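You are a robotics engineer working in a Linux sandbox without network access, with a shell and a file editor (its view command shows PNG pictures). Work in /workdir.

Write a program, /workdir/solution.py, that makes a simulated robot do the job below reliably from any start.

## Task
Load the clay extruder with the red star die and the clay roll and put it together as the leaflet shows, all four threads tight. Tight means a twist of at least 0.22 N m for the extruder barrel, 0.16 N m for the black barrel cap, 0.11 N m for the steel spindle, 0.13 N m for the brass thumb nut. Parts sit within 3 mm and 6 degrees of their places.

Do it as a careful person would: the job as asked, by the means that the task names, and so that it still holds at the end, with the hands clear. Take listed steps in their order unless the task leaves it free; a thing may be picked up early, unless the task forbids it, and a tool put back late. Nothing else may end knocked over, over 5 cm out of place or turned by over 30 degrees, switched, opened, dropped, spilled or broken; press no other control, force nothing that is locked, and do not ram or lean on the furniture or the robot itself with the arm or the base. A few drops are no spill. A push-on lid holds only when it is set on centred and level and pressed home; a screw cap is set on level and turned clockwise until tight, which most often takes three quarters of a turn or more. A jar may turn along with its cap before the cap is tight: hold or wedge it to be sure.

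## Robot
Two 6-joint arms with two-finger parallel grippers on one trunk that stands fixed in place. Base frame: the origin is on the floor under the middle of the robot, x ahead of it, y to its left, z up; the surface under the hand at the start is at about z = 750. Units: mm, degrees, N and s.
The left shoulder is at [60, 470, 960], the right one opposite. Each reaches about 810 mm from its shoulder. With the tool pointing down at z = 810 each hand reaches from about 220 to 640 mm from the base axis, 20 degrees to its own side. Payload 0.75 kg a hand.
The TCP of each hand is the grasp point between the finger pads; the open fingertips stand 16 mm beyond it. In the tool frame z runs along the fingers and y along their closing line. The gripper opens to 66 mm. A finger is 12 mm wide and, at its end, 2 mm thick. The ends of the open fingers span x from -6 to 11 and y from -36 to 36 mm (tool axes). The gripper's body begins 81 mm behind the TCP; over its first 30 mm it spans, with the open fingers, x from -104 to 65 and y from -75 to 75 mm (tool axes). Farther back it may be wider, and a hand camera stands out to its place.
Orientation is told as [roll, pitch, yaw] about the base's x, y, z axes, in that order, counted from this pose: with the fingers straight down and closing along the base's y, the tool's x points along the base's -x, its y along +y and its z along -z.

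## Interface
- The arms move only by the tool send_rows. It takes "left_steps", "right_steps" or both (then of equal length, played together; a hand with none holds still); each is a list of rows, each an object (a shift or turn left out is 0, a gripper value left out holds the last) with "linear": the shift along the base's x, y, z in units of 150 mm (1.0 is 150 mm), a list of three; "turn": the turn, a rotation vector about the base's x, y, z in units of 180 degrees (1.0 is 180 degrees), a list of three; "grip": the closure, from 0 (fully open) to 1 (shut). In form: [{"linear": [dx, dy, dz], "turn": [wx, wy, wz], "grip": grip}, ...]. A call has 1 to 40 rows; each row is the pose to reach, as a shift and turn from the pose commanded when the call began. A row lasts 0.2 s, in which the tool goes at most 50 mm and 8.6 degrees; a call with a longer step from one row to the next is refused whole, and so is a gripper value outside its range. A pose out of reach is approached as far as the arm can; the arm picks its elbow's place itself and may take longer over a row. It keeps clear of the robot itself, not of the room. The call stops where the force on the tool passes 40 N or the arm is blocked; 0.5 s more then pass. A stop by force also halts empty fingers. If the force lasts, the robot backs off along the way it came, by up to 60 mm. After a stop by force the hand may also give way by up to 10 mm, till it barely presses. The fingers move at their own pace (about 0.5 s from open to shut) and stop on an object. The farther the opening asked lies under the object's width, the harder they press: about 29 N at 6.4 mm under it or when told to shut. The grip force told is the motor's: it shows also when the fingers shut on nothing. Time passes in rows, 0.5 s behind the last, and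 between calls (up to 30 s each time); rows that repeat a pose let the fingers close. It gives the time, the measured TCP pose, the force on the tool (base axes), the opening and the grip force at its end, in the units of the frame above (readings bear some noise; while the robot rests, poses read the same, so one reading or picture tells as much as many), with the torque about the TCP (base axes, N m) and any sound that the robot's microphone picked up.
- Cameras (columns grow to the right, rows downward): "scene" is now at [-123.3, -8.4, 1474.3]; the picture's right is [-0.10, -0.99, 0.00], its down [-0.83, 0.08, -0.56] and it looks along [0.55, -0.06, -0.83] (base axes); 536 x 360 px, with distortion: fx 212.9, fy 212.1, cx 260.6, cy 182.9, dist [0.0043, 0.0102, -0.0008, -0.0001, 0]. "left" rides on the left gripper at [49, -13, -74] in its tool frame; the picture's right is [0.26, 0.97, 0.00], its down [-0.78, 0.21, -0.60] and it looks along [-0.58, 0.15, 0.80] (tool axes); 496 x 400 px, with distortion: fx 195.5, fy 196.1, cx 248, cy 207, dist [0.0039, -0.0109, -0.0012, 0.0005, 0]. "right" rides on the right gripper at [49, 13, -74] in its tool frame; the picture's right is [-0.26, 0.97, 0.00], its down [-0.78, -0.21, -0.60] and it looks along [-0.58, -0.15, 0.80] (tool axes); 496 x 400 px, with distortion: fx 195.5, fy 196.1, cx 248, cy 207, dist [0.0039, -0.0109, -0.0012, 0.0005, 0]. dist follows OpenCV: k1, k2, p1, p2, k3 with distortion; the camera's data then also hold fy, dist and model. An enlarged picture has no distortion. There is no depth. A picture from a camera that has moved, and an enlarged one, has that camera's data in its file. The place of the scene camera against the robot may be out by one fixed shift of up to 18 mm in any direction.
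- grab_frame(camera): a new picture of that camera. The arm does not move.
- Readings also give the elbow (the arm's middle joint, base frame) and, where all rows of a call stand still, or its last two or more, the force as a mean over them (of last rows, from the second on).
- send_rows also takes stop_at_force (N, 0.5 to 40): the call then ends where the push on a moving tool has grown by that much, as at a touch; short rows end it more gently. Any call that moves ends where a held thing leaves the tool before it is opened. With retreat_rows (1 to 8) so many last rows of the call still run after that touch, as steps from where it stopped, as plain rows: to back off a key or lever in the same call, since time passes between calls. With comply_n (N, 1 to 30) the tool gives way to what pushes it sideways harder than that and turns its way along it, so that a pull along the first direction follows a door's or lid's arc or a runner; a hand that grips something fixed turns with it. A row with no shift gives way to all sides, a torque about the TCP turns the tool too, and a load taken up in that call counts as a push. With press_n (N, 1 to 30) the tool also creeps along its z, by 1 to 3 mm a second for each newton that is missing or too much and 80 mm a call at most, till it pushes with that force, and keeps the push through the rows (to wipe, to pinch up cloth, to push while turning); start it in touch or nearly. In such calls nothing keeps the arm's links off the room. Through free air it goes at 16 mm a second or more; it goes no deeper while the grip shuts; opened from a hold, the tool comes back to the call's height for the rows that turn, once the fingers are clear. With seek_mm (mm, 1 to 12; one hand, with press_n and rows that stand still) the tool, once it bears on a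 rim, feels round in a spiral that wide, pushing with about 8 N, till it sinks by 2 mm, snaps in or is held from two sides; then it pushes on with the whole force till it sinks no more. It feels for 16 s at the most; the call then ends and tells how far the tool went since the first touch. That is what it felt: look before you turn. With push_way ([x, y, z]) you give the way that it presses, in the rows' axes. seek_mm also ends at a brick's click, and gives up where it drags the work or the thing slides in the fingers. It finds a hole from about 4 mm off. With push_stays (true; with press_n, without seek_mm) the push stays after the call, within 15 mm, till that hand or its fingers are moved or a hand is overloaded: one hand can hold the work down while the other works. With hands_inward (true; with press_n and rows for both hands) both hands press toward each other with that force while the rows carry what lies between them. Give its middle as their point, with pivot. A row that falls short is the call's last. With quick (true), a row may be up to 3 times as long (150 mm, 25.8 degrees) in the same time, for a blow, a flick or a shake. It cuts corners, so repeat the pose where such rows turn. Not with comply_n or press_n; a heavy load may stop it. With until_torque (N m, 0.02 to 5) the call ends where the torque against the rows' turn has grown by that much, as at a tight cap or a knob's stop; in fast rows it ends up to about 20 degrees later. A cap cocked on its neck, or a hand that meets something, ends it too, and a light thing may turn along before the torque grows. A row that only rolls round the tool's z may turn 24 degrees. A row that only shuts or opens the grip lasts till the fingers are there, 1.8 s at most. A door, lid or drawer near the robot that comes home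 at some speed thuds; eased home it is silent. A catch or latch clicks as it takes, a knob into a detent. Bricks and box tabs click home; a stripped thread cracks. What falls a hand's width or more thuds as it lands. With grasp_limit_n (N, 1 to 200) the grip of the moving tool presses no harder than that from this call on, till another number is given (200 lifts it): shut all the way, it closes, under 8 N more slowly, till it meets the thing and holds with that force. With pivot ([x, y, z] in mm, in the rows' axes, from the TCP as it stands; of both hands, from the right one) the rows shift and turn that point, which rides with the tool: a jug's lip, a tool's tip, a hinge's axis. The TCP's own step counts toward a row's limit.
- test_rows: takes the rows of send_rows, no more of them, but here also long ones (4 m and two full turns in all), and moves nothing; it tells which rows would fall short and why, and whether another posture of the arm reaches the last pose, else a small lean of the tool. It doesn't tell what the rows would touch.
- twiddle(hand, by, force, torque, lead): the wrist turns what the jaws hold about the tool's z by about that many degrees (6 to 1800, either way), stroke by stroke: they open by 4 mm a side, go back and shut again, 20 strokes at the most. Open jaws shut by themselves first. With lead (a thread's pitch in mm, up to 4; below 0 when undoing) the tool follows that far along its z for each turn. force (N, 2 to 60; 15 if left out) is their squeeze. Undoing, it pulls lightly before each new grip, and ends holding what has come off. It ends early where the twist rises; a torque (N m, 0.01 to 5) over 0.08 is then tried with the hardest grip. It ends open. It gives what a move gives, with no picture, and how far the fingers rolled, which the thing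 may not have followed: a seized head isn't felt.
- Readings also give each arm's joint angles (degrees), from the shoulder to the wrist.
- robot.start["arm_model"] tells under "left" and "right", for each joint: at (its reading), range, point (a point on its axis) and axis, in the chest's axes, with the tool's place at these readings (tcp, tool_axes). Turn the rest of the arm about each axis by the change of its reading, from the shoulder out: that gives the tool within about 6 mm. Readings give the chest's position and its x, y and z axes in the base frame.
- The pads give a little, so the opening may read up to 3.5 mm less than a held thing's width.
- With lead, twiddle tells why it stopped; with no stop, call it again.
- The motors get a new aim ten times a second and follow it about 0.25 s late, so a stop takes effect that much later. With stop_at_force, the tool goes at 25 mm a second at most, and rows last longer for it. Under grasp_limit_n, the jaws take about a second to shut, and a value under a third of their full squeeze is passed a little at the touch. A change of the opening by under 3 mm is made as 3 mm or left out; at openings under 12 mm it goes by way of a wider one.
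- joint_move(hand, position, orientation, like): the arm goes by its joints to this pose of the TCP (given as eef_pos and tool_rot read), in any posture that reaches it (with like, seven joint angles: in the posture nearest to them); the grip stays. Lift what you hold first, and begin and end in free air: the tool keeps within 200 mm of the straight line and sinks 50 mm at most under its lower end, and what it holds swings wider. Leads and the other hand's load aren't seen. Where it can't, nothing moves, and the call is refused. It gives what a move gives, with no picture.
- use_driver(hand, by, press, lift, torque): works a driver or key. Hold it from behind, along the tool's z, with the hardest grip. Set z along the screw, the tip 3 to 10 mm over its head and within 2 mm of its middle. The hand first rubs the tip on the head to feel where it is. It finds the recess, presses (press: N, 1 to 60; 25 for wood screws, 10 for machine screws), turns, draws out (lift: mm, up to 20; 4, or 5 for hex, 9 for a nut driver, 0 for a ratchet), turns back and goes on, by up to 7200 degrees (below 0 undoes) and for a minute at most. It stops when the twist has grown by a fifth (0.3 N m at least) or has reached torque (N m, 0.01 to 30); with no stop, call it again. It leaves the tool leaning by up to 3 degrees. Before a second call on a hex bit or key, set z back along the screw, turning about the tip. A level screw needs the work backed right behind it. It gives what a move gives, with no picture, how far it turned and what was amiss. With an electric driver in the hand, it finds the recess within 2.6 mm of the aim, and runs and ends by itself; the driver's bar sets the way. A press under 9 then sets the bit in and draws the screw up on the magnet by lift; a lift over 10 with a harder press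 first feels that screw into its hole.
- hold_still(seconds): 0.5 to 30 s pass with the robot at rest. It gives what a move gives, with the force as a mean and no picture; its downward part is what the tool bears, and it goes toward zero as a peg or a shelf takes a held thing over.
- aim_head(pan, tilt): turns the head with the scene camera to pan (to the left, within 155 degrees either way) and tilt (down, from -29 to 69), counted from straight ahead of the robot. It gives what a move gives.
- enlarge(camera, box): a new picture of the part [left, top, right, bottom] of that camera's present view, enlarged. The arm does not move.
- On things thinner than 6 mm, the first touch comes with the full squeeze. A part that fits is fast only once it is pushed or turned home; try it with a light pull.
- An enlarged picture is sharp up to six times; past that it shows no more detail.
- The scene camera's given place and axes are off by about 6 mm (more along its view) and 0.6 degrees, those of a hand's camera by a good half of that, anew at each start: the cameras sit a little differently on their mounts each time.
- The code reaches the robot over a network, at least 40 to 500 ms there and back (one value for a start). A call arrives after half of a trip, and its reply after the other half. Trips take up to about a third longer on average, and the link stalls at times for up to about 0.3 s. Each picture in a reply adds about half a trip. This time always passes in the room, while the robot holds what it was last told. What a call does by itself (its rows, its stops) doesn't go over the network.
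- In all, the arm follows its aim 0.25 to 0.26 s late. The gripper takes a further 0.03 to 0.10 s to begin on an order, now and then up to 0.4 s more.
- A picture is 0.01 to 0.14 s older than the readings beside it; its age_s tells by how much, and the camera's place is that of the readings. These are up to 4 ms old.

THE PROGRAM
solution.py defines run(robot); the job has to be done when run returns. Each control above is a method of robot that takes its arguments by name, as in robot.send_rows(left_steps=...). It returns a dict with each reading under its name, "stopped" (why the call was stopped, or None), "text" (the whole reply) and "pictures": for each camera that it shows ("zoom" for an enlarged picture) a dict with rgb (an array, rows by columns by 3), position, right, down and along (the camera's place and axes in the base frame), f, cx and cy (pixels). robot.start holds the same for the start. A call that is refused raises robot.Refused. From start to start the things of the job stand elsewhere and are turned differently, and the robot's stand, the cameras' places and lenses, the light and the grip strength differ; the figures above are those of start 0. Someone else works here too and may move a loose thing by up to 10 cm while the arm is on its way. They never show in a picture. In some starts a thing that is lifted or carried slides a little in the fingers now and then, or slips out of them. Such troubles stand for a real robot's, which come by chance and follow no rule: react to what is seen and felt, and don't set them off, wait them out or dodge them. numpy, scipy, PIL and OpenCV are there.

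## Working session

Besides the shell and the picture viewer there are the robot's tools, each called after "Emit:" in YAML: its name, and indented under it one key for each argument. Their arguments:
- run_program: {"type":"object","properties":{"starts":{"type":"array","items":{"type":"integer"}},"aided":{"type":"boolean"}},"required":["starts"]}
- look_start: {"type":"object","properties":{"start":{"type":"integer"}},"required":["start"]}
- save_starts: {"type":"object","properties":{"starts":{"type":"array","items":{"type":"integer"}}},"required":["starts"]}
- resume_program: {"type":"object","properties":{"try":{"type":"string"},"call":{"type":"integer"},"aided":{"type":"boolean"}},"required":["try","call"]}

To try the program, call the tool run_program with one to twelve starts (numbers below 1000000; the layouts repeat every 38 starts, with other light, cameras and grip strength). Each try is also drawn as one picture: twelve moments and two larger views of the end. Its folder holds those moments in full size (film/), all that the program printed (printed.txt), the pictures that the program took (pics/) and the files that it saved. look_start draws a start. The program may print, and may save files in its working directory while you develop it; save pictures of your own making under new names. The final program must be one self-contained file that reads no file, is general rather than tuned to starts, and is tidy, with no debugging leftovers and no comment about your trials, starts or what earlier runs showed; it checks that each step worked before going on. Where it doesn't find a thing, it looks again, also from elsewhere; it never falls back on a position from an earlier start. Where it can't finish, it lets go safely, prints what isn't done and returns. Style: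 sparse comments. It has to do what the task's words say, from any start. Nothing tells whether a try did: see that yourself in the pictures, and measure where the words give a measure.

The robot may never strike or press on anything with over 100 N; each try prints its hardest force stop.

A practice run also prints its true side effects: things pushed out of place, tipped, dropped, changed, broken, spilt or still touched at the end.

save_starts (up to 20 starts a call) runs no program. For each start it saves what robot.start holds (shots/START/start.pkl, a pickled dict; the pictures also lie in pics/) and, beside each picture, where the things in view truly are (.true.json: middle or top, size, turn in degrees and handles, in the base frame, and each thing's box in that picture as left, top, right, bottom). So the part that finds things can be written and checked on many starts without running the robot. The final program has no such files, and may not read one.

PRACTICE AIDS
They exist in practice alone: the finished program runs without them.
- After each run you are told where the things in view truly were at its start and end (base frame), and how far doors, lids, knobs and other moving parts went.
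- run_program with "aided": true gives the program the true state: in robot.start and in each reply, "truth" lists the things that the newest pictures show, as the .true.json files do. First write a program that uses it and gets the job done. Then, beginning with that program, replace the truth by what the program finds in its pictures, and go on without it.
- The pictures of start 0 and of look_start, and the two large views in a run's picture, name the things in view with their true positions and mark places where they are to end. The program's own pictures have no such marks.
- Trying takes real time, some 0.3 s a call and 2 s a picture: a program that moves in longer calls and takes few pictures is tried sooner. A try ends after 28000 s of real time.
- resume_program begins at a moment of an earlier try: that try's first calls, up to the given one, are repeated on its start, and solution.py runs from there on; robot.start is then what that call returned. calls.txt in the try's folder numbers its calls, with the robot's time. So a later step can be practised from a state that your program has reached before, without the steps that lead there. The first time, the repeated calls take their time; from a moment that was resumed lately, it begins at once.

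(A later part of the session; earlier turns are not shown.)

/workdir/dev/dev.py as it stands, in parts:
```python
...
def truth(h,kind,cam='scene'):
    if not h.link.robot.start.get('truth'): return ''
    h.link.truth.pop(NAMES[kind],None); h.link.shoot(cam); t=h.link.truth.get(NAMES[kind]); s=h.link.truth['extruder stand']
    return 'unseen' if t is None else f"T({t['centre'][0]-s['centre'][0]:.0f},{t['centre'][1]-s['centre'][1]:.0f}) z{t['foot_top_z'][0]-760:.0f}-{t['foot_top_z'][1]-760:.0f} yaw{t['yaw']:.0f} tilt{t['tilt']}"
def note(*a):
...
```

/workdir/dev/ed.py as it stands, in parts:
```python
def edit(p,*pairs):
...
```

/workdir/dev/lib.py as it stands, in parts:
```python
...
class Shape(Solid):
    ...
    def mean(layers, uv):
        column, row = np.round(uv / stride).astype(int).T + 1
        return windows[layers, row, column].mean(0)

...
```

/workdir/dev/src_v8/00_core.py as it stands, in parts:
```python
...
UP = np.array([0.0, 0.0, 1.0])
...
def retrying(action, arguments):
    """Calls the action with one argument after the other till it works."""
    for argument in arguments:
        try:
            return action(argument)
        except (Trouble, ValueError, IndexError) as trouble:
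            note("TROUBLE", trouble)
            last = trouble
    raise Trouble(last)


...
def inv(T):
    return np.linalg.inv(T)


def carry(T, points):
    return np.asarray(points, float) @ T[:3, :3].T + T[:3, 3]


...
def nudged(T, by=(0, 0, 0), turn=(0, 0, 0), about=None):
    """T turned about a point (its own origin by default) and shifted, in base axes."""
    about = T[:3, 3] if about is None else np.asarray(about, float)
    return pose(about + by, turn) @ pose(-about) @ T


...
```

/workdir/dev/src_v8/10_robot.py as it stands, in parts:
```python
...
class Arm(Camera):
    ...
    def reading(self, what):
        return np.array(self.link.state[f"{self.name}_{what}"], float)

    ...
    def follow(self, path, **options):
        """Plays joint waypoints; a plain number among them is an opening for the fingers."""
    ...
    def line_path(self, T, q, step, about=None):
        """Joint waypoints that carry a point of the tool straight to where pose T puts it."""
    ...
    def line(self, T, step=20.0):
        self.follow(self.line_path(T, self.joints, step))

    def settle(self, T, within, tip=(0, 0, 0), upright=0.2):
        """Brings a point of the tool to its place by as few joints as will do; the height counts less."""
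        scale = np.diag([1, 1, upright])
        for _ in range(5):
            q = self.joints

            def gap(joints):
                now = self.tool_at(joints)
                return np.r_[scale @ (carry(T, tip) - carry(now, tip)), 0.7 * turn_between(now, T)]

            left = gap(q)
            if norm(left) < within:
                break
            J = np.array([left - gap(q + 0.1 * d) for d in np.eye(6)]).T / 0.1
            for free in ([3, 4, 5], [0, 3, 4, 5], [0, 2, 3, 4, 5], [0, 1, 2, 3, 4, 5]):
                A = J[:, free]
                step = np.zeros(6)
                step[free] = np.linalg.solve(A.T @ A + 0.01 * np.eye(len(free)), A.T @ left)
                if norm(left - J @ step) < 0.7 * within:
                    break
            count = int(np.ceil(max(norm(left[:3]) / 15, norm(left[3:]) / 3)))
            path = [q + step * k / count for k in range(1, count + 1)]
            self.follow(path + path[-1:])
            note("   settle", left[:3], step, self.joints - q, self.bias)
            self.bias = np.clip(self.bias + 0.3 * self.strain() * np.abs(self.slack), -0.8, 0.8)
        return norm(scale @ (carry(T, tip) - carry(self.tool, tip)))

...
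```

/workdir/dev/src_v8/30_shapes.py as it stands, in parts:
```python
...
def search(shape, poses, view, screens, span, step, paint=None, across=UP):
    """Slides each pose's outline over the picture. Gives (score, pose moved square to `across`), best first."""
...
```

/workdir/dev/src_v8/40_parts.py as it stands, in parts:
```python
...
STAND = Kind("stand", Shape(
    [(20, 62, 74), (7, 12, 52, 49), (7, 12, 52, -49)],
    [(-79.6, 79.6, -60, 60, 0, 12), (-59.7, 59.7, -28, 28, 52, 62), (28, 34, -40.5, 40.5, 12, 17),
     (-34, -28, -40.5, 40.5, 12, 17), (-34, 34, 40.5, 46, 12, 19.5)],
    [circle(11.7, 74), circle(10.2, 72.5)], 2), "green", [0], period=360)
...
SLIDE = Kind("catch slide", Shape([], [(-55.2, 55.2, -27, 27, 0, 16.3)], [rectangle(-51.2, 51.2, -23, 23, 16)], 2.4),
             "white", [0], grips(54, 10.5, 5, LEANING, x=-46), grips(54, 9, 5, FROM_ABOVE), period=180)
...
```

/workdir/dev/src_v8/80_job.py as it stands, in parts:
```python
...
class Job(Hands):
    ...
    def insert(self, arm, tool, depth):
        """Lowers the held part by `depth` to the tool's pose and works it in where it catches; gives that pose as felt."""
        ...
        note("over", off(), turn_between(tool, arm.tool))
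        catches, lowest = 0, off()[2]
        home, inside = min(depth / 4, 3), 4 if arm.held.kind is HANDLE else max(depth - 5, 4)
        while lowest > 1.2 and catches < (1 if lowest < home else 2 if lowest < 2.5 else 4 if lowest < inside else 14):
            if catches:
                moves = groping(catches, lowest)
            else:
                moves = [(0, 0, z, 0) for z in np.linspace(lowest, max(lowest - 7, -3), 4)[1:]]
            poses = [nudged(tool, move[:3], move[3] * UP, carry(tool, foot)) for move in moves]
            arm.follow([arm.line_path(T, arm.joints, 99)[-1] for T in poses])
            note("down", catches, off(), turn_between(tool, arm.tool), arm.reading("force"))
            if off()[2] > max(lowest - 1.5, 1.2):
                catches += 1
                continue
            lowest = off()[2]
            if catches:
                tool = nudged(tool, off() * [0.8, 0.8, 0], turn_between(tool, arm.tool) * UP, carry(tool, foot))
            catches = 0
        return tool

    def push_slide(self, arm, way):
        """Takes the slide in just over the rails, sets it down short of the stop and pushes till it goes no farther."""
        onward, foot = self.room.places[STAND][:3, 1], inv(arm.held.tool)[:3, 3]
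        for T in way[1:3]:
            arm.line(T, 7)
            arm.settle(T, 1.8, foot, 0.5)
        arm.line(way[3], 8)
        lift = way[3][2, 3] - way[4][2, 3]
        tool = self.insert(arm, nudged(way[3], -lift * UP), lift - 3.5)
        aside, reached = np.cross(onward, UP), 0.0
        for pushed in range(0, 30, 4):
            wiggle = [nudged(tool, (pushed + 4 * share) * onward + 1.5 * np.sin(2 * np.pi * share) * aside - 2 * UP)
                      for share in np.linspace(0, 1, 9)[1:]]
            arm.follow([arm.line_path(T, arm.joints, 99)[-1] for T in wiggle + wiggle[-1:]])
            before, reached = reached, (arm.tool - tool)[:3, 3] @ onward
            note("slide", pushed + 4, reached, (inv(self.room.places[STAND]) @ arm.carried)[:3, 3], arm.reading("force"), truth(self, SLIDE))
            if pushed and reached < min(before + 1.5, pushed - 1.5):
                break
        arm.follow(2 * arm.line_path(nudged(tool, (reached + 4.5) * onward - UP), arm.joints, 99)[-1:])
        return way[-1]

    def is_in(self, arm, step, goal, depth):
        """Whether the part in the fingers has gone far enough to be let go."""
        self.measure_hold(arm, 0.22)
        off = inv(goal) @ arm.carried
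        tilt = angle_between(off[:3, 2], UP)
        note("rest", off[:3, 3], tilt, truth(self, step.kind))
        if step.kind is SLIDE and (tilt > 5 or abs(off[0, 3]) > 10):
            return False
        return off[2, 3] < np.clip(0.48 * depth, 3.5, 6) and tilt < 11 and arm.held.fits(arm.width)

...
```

View /workdir/runs/039_start50/film.png

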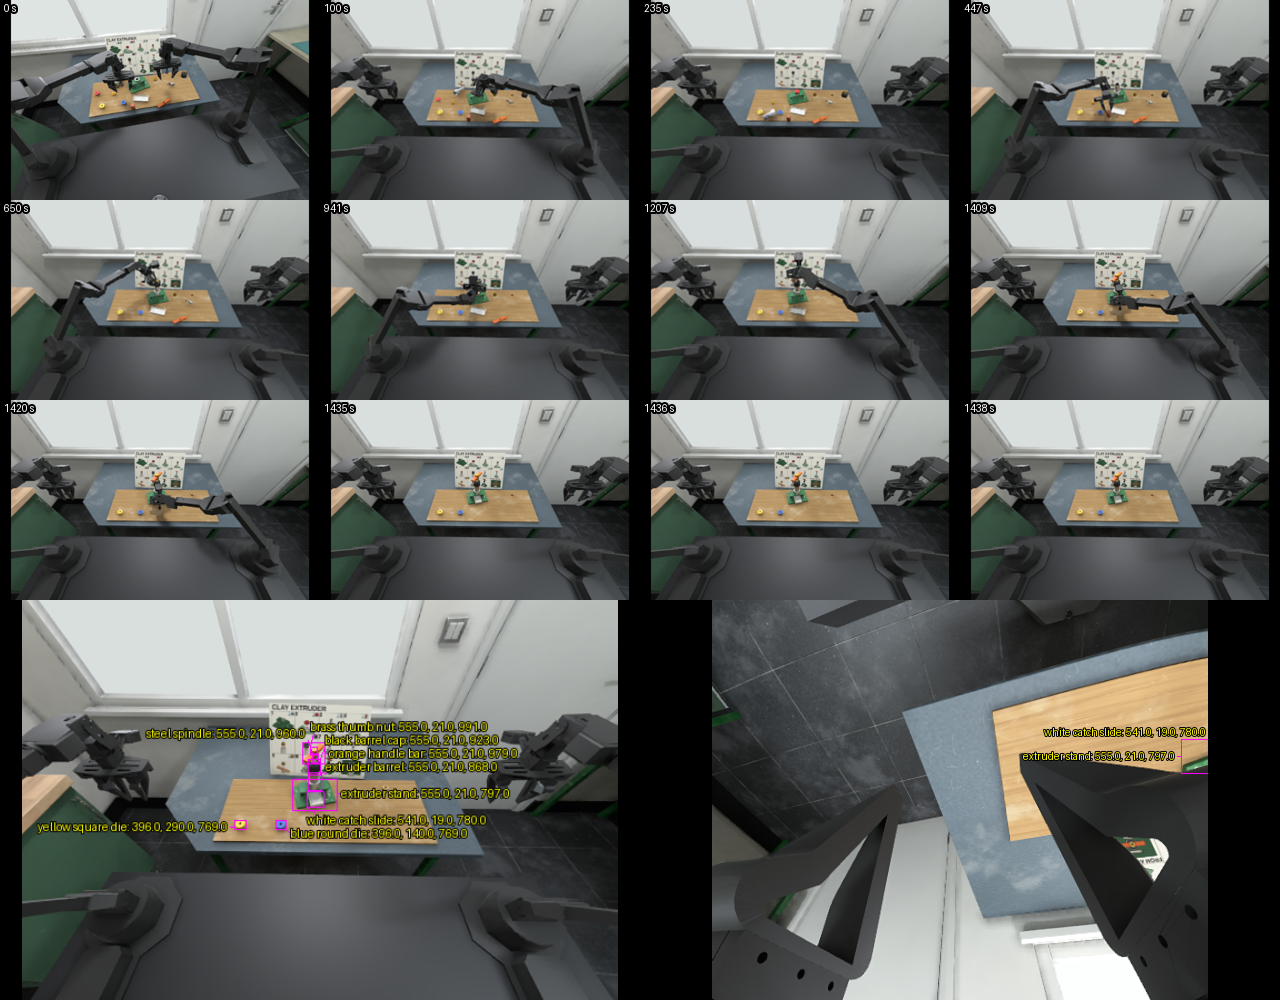

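```bash
cd /workdir/dev; cat hooks.py | head -60; grep -h -E " (slide|inspect catch|rest) " ../runs/039_start{40,50,94}/log.txt | grep -A3 -E " slide " | cut -c1-200 | tail -32
```

```text
import pickle, time, os
np.set_printoptions(precision=2,suppress=True,linewidth=200)
_LOG=open('log.txt','w')
def log(*a):
    print(*[round(x,2) if isinstance(x,float) else x for x in a],file=_LOG,flush=True)
_call=Link.call
def _c(self,name,**k):
    self.count=getattr(self,'count',0)+1
    r=_call(self,name,**k)
    if 'truth' in r:
        self.truth=getattr(self,'truth',{t['name']:t for t in self.robot.start.get('truth',[])}); self.truth.update({t['name']:t for t in r['truth']})
    if r.get('stopped') or name in('twiddle',): log('   #',self.count,name,'stopped:',r.get('stopped'))
    extra=[l for l in r['text'].split('\n') if not l.startswith(('left_','right_','chest','head','time_s','taken')) and 'times;' not in l and 'stops so far' not in l and not l.startswith('stopped') and 'joints allow' not in l]
    if extra: log('   #',self.count,name,extra)
    return r
Link.call=_c
def _gs(self):
    d=dict(self.__dict__); d.pop('robot'); d['state']={k:v for k,v in d['state'].items() if k!='pictures'}; return d
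Link.__getstate__=_gs
class _P(pickle.Pickler):
    def persistent_id(self,o):
        if isinstance(o,(Kind,Solid)): return next((n for n,v in globals().items() if v is o and n.isupper()),None)
        return o.__name__ if isinstance(o,type) and globals().get(o.__name__) is o else None
    def reducer_override(self,o):
        t=type(o)
        if not isinstance(o,(type,tuple)) and globals().get(t.__name__) is t and t.__module__==__name__:
            st=o.__getstate__(); return (object.__new__,(t,),st)
        return NotImplemented
def dump(o,n):
    with open(n,'wb') as f: _P(f).dump(o)
def load(n):
    u=type('U',(pickle.Unpickler,),{'persistent_load':lambda s,i:globals()[i]})(open(n,'rb')); return u.load()
def resume(robot,f):
    st=load(f); link=st[0]; link.robot=robot; link.state.update(robot.start); link.count=getattr(link,'count',0)
    return st
def truth_pose(link,board,name):
    b=link.truth['extruder ware board']; t=link.truth[name]
    W=board.frame@inv(pose([b['centre'][0],b['centre'][1],760],(0,0,b['yaw']+90)))
    return W@pose(t['centre'],(0,0,t['yaw']))
def overlay(view,items,scale=1,screens=()):
    im=cv2.resize(view.rgb,None,fx=scale,fy=scale,interpolation=cv2.INTER_CUBIC)
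    for k,(shape,T) in enumerate(items):
        uv=drawn(shape,T,view,screens)[1]
        for p in (uv+.5)*scale-.5: cv2.circle(im,(int(p[0]*16),int(p[1]*16)),18,[(0,255,255),(255,0,255),(0,255,0)][k%3],-1,cv2.LINE_AA,4)
    return im
780|1346 plan catch slide 7.92 4.9 right -40 [-51.84   0.    22.91] None
788|1369 look v91 catch slide 0.74 [ 0.1 -0.1 -2.4] [1.8 0.5 0. ]
788|1369 look v91 catch slide 0.72 wide [0.3 0.9 0.7]
798|1382 look v92 catch slide 0.84 [-1.8  0.4  0.2] [-0.3  0.7 -0. ]
803|1389 look v93 catch slide 0.94 [ 0.2 -1.1 -0.5] [-0.3  0.1  0.1]
815|1406 slide 4 4.28 [ -1.21 -22.56  12.26] [-1.6 -1.5  5.6] T(-23,-4) z12-29 yaw-77 tilt1
817|1408 slide 8 7.71 [ -1.41 -19.13  12.34] [-2.1 -1.2  5.3] T(-20,-3) z12-29 yaw-77 tilt1
819|1411 slide 12 10.49 [ -1.66 -16.43  12.21] [ -9.1 -11.6   7.3] T(-17,-2) z12-29 yaw-77 tilt1
821|1414 slide 16 13.03 [ -1.48 -13.94  12.2 ] [-2.7  0.2  8.5] T(-15,-2) z12-29 yaw-77 tilt0
823|1417 slide 20 13.71 [ -1.65 -13.39  12.12] [-9.7 -4.4 11.8] T(-15,-1) z12-29 yaw-77 tilt1
826|1420 look v94 catch slide 0.93 [ 0.1 -0.1 -0.2] [0.1 0.2 0. ]
827|1420 rest [1.8  1.86 0.03] 0.64 T(-14,-2) z12-29 yaw-77 tilt1
842|1429 inspect catch slide 0.9962075 [-1.  1.  0.] -0.0 T(-14,-2) z12-28 yaw-77 tilt0
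124|182 rest [-0.53  0.12  1.24] 0.28 T(0,0) z66-85 yaw27 tilt0
189|258 rest [-1.07  1.21  0.69] 1.11 T(0,0) z68-161 yaw119 tilt0
287|460 rest [ 0.01  1.75 -2.09] 0.36 T(0,1) z113-169 yaw132 tilt1
--
742|1337 absent catch slide 0.0
750|1337 plan catch slide 7.95 5.43 right -52 [-53.46   0.    21.74] None
759|1364 look v85 catch slide 0.87 [-0.1 -0.1 -0.1] [2.1 0.9 0.7]
769|1378 look v86 catch slide 0.75 [ 0.1 -0.3 -0.3] [0.  0.6 0.5]
771|1380 look v87 catch slide 0.87 wide [ 0.1 -0.1  0.6]
778|1390 look v88 catch slide 0.78 [-0.   0.1 -0.3] [ 0.3  0.2 -0.1]
780|1392 look v89 catch slide 0.89 wide [-0.2  0.  -0.1]
786|1402 slide 4 3.3 [ -1.08 -23.71  11.66] [ 5.6 11.9 -6.1] T(-25,3) z12-28 yaw-91 tilt0
788|1405 slide 8 7.97 [ -1.25 -19.03  11.41] [ 6.7 13.5 -6. ] T(-20,2) z12-28 yaw-91 tilt0
790|1408 slide 12 11.33 [ -1.06 -15.73  11.38] [ 7.8 13.9 -5.9] T(-17,2) z12-28 yaw-91 tilt0
792|1411 slide 16 13.49 [ -1.34 -13.6   11.27] [ 6.6 13.  -6.5] T(-14,1) z12-28 yaw-91 tilt0
794|1414 slide 20 13.81 [ -1.62 -13.31  11.11] [-0.7  7.9 -1.2] T(-14,1) z12-28 yaw-91 tilt0
797|1418 look v90 catch slide 0.81 [-0.4 -0.1 -0.2] [0.  0.3 0.4]
798|1418 rest [ 1.84  1.81 -0.37] 0.27 T(-14,2) z12-28 yaw-91 tilt0
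814|1429 inspect catch slide 0.99411136 [0. 0. 0.] -1.5 T(-14,2) z12-28 yaw-91 tilt0
```

```bash
cd /workdir/dev; cat > /tmp/sl.py <<'E'
import glob,re,numpy as np,sys
rows=[]
for f in sorted(sum([glob.glob(f'/workdir/runs/{p}_start*/log.txt') for p in sys.argv[1:]],[])):
    L=open(f).read().split('\n')
    sl=[l for l in L if re.match(r'\S+ slide \d',l)]
    end=[l for l in L if ' END ' in l]; ins=[l for l in L if 'inspect catch' in l]
    if not sl or not end: continue
    est=[float(x) for x in re.search(r'\[(.*?)\]',sl[-1]).group(1).split()]
    m=re.findall(r'T\((-?\d+),(-?\d+)\) z\S+ yaw(-?\d+)',end[-1])[-1]; x,y,yaw=map(int,m)
    a=np.radians(yaw); ax=np.array([np.cos(a),np.sin(a)]); on=np.array([-ax[1],ax[0]])
    if on@[x,y]>0: ax,on=-ax,-on
    i=[float(x) for x in re.search(r'\[(.*?)\]',ins[-1]).group(1).split()]
    rows.append((est[0],ax@[x,y],-i[1],est[1],on@[x,y]))
R=np.array(rows); np.set_printoptions(precision=1,suppress=True,linewidth=220)
print('est',R[:,0]); print('true',R[:,1]); print('head',R[:,2]); print('along',R[:,4]); print(R.mean(0),R.std(0),np.corrcoef(R[:,:3].T)[1], np.hypot(R[:,1],R[:,4]+15).max())
E
python3 /tmp/sl.py 036 037 039
```

```text
est [ 3.4  0.7 -0.6 -1.4  1.4 -1.4  0.9  0.7  0.3  1.4  1.6 -1.1 -1.6 -1.7 -0.4  1.2 -2.4  1.1  2.   1.9  1.  -1.3  1.2  1.5 -1.6  0.5  0.3  0.9 -0.3 -1.6 -1.6  1.3 -1.6 -1.6]
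true [ 0.5  1.3 -1.9 -2.   0.5 -1.   1.   0.7  1.   1.   2.  -2.3 -1.5 -2.  -1.5  1.3 -1.   0.9  2.3  1.   0.7 -2.   1.   2.  -1.7  1.   1.3  1.  -0.9 -1.2 -1.8  2.3 -1.8 -1.8]
head [-0.  0. -0.  0. -0. -0.  0. -0. -0. -0.  0. -0.  0. -0. -2.  0. -0.  1. -0.  0.  0.  0.  1.  0. -0. -0.  1.  0. -0. -1. -0.  1. -0. -0.]
along [-15.  -14.5 -14.  -15.  -15.  -15.  -15.  -15.  -17.1 -14.  -14.  -15.  -15.1 -15.  -14.8 -15.  -15.  -14.8 -15.  -15.  -15.  -15.  -15.  -14.  -15.  -14.  -15.  -15.  -15.1 -14.1 -14.  -15.  -14.  -14. ]
[  0.1  -0.    0.  -13.4 -14.8] [1.4 1.5 0.5 1.4 0.6] [0.9 1.  0.4] 2.3084963295959686
```

```bash
cd /workdir/dev; python3 - <<'E'
from ed import edit
edit('80_job.py',(("    def push_slide(","    def is_in("),'''    def push_slide(self, arm, way):
        """Takes the slide in just over the rails, sets it down short of the stop and pushes it home midway between them."""
        stand, foot = self.room.places[STAND], inv(arm.held.tool)[:3, 3]
        aside, onward = stand[:3, 0], stand[:3, 1]
        for T in way[1:3]:
            arm.line(T, 7)
            arm.settle(T, 1.8, foot, 0.5)
        arm.line(way[3], 8)
        lift = way[3][2, 3] - way[4][2, 3]
        tool = self.insert(arm, nudged(way[3], -lift * UP), lift - 3.5)
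        reached = steer = 0.0
        for pushed in range(0, 30, 4):
            shares = np.r_[np.linspace(0, 1, 9)[1:], 1]
            sways = steer + 1.5 * np.sin(2 * np.pi * shares) * (pushed < 8)
            arm.trace([nudged(tool, (pushed + 4 * share) * onward + sway * aside - 2 * UP)
                       for share, sway in zip(shares, sways)])
            before, reached = reached, (arm.tool - tool)[:3, 3] @ onward
            steer = np.clip(steer - 0.6 * (inv(stand) @ arm.carried)[0, 3], -2.5, 2.5)
            note("slide", pushed + 4, reached, (inv(self.room.places[STAND]) @ arm.carried)[:3, 3], arm.reading("force"), truth(self, SLIDE))
            if pushed and reached < min(before + 1.5, pushed - 1.5):
                break
        arm.trace(2 * [nudged(tool, (reached + 4.5) * onward + steer * aside - UP)])
        return way[-1]

'''),
("""            poses = [nudged(tool, move[:3], move[3] * UP, carry(tool, foot)) for move in moves]
            arm.follow([arm.line_path(T, arm.joints, 99)[-1] for T in poses])
""","""            arm.trace([nudged(tool, move[:3], move[3] * UP, carry(tool, foot)) for move in moves])
"""))
edit('10_robot.py',("""    def settle(""","""    def trace(self, poses):
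        \"\"\"Goes through poses close to the present one, a row for each.\"\"\"
        self.follow([self.line_path(T, self.joints, 99)[-1] for T in poses])

    def settle("""))
edit('00_core.py',("""        except (Trouble, ValueError, IndexError) as trouble:
            note("TROUBLE", trouble)
""","""        except (Trouble, ValueError, LookupError, cv2.error) as trouble:
            note("TROUBLE", trouble)
            print(f"Setback: {trouble}.")
"""))
E
cat dev.py | head -50; grep -n "" src/*.py | awk -F: '{l=$0; sub(/^[^:]*:[^:]*:/,"",l); if (length(l)>120 && l !~ /^ *note\(/) print $0}'
```

```text
NAMES={STAND:'extruder stand',DIE:'red star die',BARREL:'extruder barrel',CLAY:'red clay roll',PISTON:'brass piston',CAP:'black barrel cap',SPINDLE:'steel spindle',HANDLE:'orange handle bar',NUT:'brass thumb nut',SLIDE:'white catch slide',BLUE_DIE:'blue round die',YELLOW_DIE:'yellow square die'}
JOB=[None]; PICS=[0]; _SV=[]
def true_place(link,board,kind):
    t=link.truth[NAMES[kind]]; T=truth_pose(link,board,NAMES[kind])
    if kind is SLIDE: T=T@spin(2,90)
    tilt=t.get('tilt',0)
    if tilt>60: T=T@spin(1,-tilt if kind is SPINDLE else tilt)
    return T@pose(-kind.shape.middle)
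def truth(h,kind,cam='scene'):
    if not h.link.robot.start.get('truth'): return ''
    h.link.truth.pop(NAMES[kind],None); h.link.shoot(cam); t=h.link.truth.get(NAMES[kind]); s=h.link.truth['extruder stand']
    return 'unseen' if t is None else f"T({t['centre'][0]-s['centre'][0]:.0f},{t['centre'][1]-s['centre'][1]:.0f}) z{t['foot_top_z'][0]-760:.0f}-{t['foot_top_z'][1]-760:.0f} yaw{t['yaw']:.0f} tilt{t['tilt']}"
def note(*a):
    h=JOB[0]
    if a[0]=='survey':
        k,sc,T=a[1:]; d=''
        if T is not None and NAMES[k] in getattr(h.link,'truth',{}):
            e=norm((carry(T,k.shape.middle)-carry(true_place(h.link,h.board,k),k.shape.middle))); d=f'[{e:.0f}]' if e>4 else ''
        _SV.append(f"{k.name.split()[-1][:3]}{sc:.2f}{d}"); return
    if _SV: log('survey',*_SV); _SV.clear()
    log(f"{getattr(h.link,'count',0)}|{h.link.state['time_s']:.0f}" if h else '',*[x.name if isinstance(x,Kind) else x for x in a])
def snap(view,items,tag,screens=()):
    cv2.imwrite(f'v{PICS[0]:03d}_{tag}.jpg',overlay(view,items,screens=screens)[...,::-1]); PICS[0]+=1
import sys
_look,_find=Hands.look,Look.find
def _l(self,camera,kind,*a,**k):
    L=_look(self,camera,kind,*a,**k); L.kind=kind; L.n=PICS[0]; PICS[0]+=1; L.by=sys._getframe(1).f_code.co_name; L.finds=[]
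    v=copy.copy(L.view); L.plain=v
    if L.by in('find_square','seen_in_place'): cv2.imwrite(f'v{L.n:03d}_{kind.name.split()[-1]}.jpg',v.rgb[...,::-1]); dump((v,L.screens,kind,L.by,L.across,L.axes,[],dict(self.room.places)),f'v{L.n:03d}.pkl')
    L.places=dict(self.room.places)
    return L
def _fi(L,shape,guesses,span,spread):
    s,T=_find(L,shape,guesses,span,spread)
    if hasattr(L,'n'):
        kind=next(k for k in (L.kind,*NAMES) if k.shape is shape)
        note('look',f'v{L.n}',kind,round(s,2),*(['wide'] if len(guesses)>20 else [turn_between(guesses[0],T).round(1)]),(carry(T,shape.middle)-carry(guesses[0],shape.middle)).round(1))
        L.finds.append((kind,np.array(guesses[:40]),span,spread,s,T))
        best=max(L.finds,key=lambda f:f[4])
        cv2.imwrite(f'v{L.n:03d}_{L.kind.name.split()[-1]}.jpg',overlay(L.view,[(best[0].shape,best[5])],screens=L.screens)[...,::-1])
        dump((L.plain,L.screens,L.kind,L.by,L.across,L.axes,L.finds,L.places),f'v{L.n:03d}.pkl')
    return s,T
Hands.look,Look.find=_l,_fi
_Sinit=Survey.__init__
def _si(self,room,view,wood):
    _Sinit(self,room,view,wood); cv2.imwrite(f'v{PICS[0]:03d}_survey.jpg',view.rgb[...,::-1]); dump((copy.copy(view).__dict__.__class__({k:v for k,v in view.__dict__.items() if k not in('shading','fields')}),wood,room.frame,list(room.fixed),dict(room.places),list(JOB[0].built) if JOB[0] else [],getattr(JOB[0].link,'truth',None) if JOB[0] else None),f's{PICS[0]:03d}.pkl'); PICS[0]+=1
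Survey.__init__=_si
def save(h,name): dump((h.link,h),name+'.pkl'); note('SAVED',name)
def cont(robot,f):
    h=resume(robot,'/workdir/runs/'+f+'.pkl')[1]; JOB[0]=h; return h
src/10_robot.py:227:            steps = [{"linear": list((T[:3, 3] - origin[:3, 3]) / 150), "turn": list(turn_between(origin, T) / 180), **grip}
src/30_shapes.py:9:    return np.c_[x + radius * np.cos(a), radius * np.sin(a), np.full(count, z), -step * np.sin(a), step * np.cos(a), 0 * a]
src/30_shapes.py:128:    """Visible edge points in the shape's frame, their pixels, the edges' normals there and their shares of the whole."""
src/30_shapes.py:245:    """A picture and the solids that hide things in it. Poses are sought square to `across` and fitted along the axes."""
src/30_shapes.py:258:        fits = [(support * min(len(drawn(shape, T, self.view, self.screens)[0]) / 30, 1) ** 0.5, T) for support, T in fits]
src/40_parts.py:83:CAP = Kind("barrel cap", Shape([(23.9, 0, 33), (10.9, 33, 40)], marks=[circle(6.8, 40), circle(18.8, 0)], rounding=0.8), "black",
src/40_parts.py:87:               grips(30, 43, 8, (-38, 38, -142, 142), 2, best=75) + grips(9, 27, 6, (-90, 90, -65, 65, -115, 115), 7, best=90)
src/40_parts.py:101:SQUARE = detail(Solid([SQUARE_CORNERS, drum_corners(2.9, 59, 72)]), Shape([], [(-5, 5, -5, 5, 49, 61)], SQUARE_EDGES, rims=False))
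src/50_room.py:22:BODY_LOFTS = [loft((-30, 35, -75, 75, -81), (-30, 35, -75, 75, -125)), loft((-106, -30, -32, 32, -81), (-114, -30, -34, 34, -155)),
src/50_room.py:23:              loft((35, 66, -35, 35, -66), (35, 70, -35, 35, -115)), loft((-40, 40, -42, 42, -125), (-35, 35, -35, 35, -235))]
src/50_room.py:132:        stops = np.concatenate([stops, arm.trail[-6:]] + [np.c_[stops[:, :3], np.tile(end[3:], (len(stops), 1))] for end in ends])
src/50_room.py:149:        for up, away, aside in ((50, 0, 0), (50, 60, 0), (120, 30, 0), (130, 130, 0), (230, 80, 0), (40, 40, 80), (40, 40, -80)):
src/60_survey.py:17:             "black": neutral & (light < -0.27) & (red > -0.23) | (light < -0.45) & (yellow < -0.05) & (red > -0.27) & (red < 0.05),
src/60_survey.py:41:        if abs(eye[1]) > 0.3 * norm(eye) and in_sight(view, np.reshape(bands, (-1, 3)), screens + [(BRIDGE, T)]).mean() > 0.7:
src/60_survey.py:91:        poses = [self.room.frame @ pose((225, 0, TABLE_Z - BOARD_Z), (0, 0, yaw)) @ lean for yaw in np.arange(-14, 14.1, 1)]
src/60_survey.py:105:        return poses + self.room.tipped(filter(kind.upright, poses), spot, min(kind.shape.radius, 30), (-10, 15, 30, 45))
src/60_survey.py:139:            yield self.view.eye + ray * (BOARD_Z + kind.rests[0][2, 3] + (kind.rests[0] @ np.r_[kind.shape.middle, 0])[2]
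src/60_survey.py:149:                found = search(kind.shape, self.guesses(kind, spot, rests), self.view, (), 10 + kind.shape.radius / 3, 2,
src/70_hands.py:5:RETREATS = ((20, 45, 0), (35, 30, 0), (45, 0, 0), (5, 50, 0), (25, 15, 0), (10, 20, 50), (5, 0, 70), (0, 30, 0), (15, 0, 0))
src/70_hands.py:70:        tool = out @ shift(reach, 0, z) @ spin(1, tilt) @ spin(0, arm.side * lean) @ TOOL_DOWN @ spin(2, arm.side * roll)
src/70_hands.py:214:        best = look.find(shape, guesses[:1] if kind.upright(place) else guesses, 12, (tilt, tilt, 4, 5, 5, 0.8 if flat else 3))
src/70_hands.py:275:        """Draws the hand away by the freest of a few moves, each (up, back, level back); tells how far it fell short."""
src/70_hands.py:284:            ways.append((rank / 2 - 2 * min(gaps.min(), 0) - 0.8 * min(gaps[-1], 12) + min(awkwardness(path).max(), 20) / 2, path))
src/70_hands.py:342:                guesses = [nudged(arm.carried, depth * along, angle * tool[:3, 1], tool[:3, 3]) for angle, depth in slips]
src/70_hands.py:343:                support, place = self.look(arm, kind, guesses, span).find(kind.shape, guesses, span, (2.5, 5, 2.5, 2.5, 1.2, 2.5))
src/70_hands.py:365:        room = self.room.gaps(spots[:, None], 0.0, self.room.fixed + self.room.things([kind]), 120.0) - kind.shape.radius
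src/80_job.py:44:    return hop + [(x + r * np.cos(1.5 * a), y + r * np.sin(1.5 * a), max(height - 4.5, -4), min(3 + count, 6) * np.sin(2 * a))
src/80_job.py:69:            paths = np.array([[place @ shift(x, 0, z) @ grip.tool for x, z in way] for place, way in zip(places, SLIDE_WAYS)])
src/80_job.py:111:            for q, upper, away in zip(*(arm.postures(T).swapaxes(0, 1) for T in (tools, high, raised_by(high, 20, 40)))):
src/80_job.py:134:        support, seen = self.look(arm, kind, [place], 7, FOCUS[kind]).find(kind.shape, [place], 7, (0.2, 0.2, 2, 4, 4, 0.5))
src/80_job.py:144:        support, seen = look.find(STAND.shape, [stand @ spin(2, yaw) for yaw in (0, -2, 2, -4, 4)], 7, (0.2, 0.2, 3, 4, 4, 0.5))
src/80_job.py:156:        support, seen = max((look.fit(SQUARE, place @ spin(2, yaw), (0.1, 0.1, 8, 0.6, 0.6, 0.6), (1, 0.6, 0.4, 0.25, 0.25))
src/80_job.py:281:        """Lowers the held part by `depth` to the tool's pose and works it in where it catches; gives that pose as felt."""
src/80_job.py:311:        """Takes the slide in just over the rails, sets it down short of the stop and pushes it home midway between them."""
src/80_job.py:421:            turning = self.swing_path(arm, path[-2] if path else arm.joints, shift(z=-1.5) @ tool, -angle, -angle - turn)
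```

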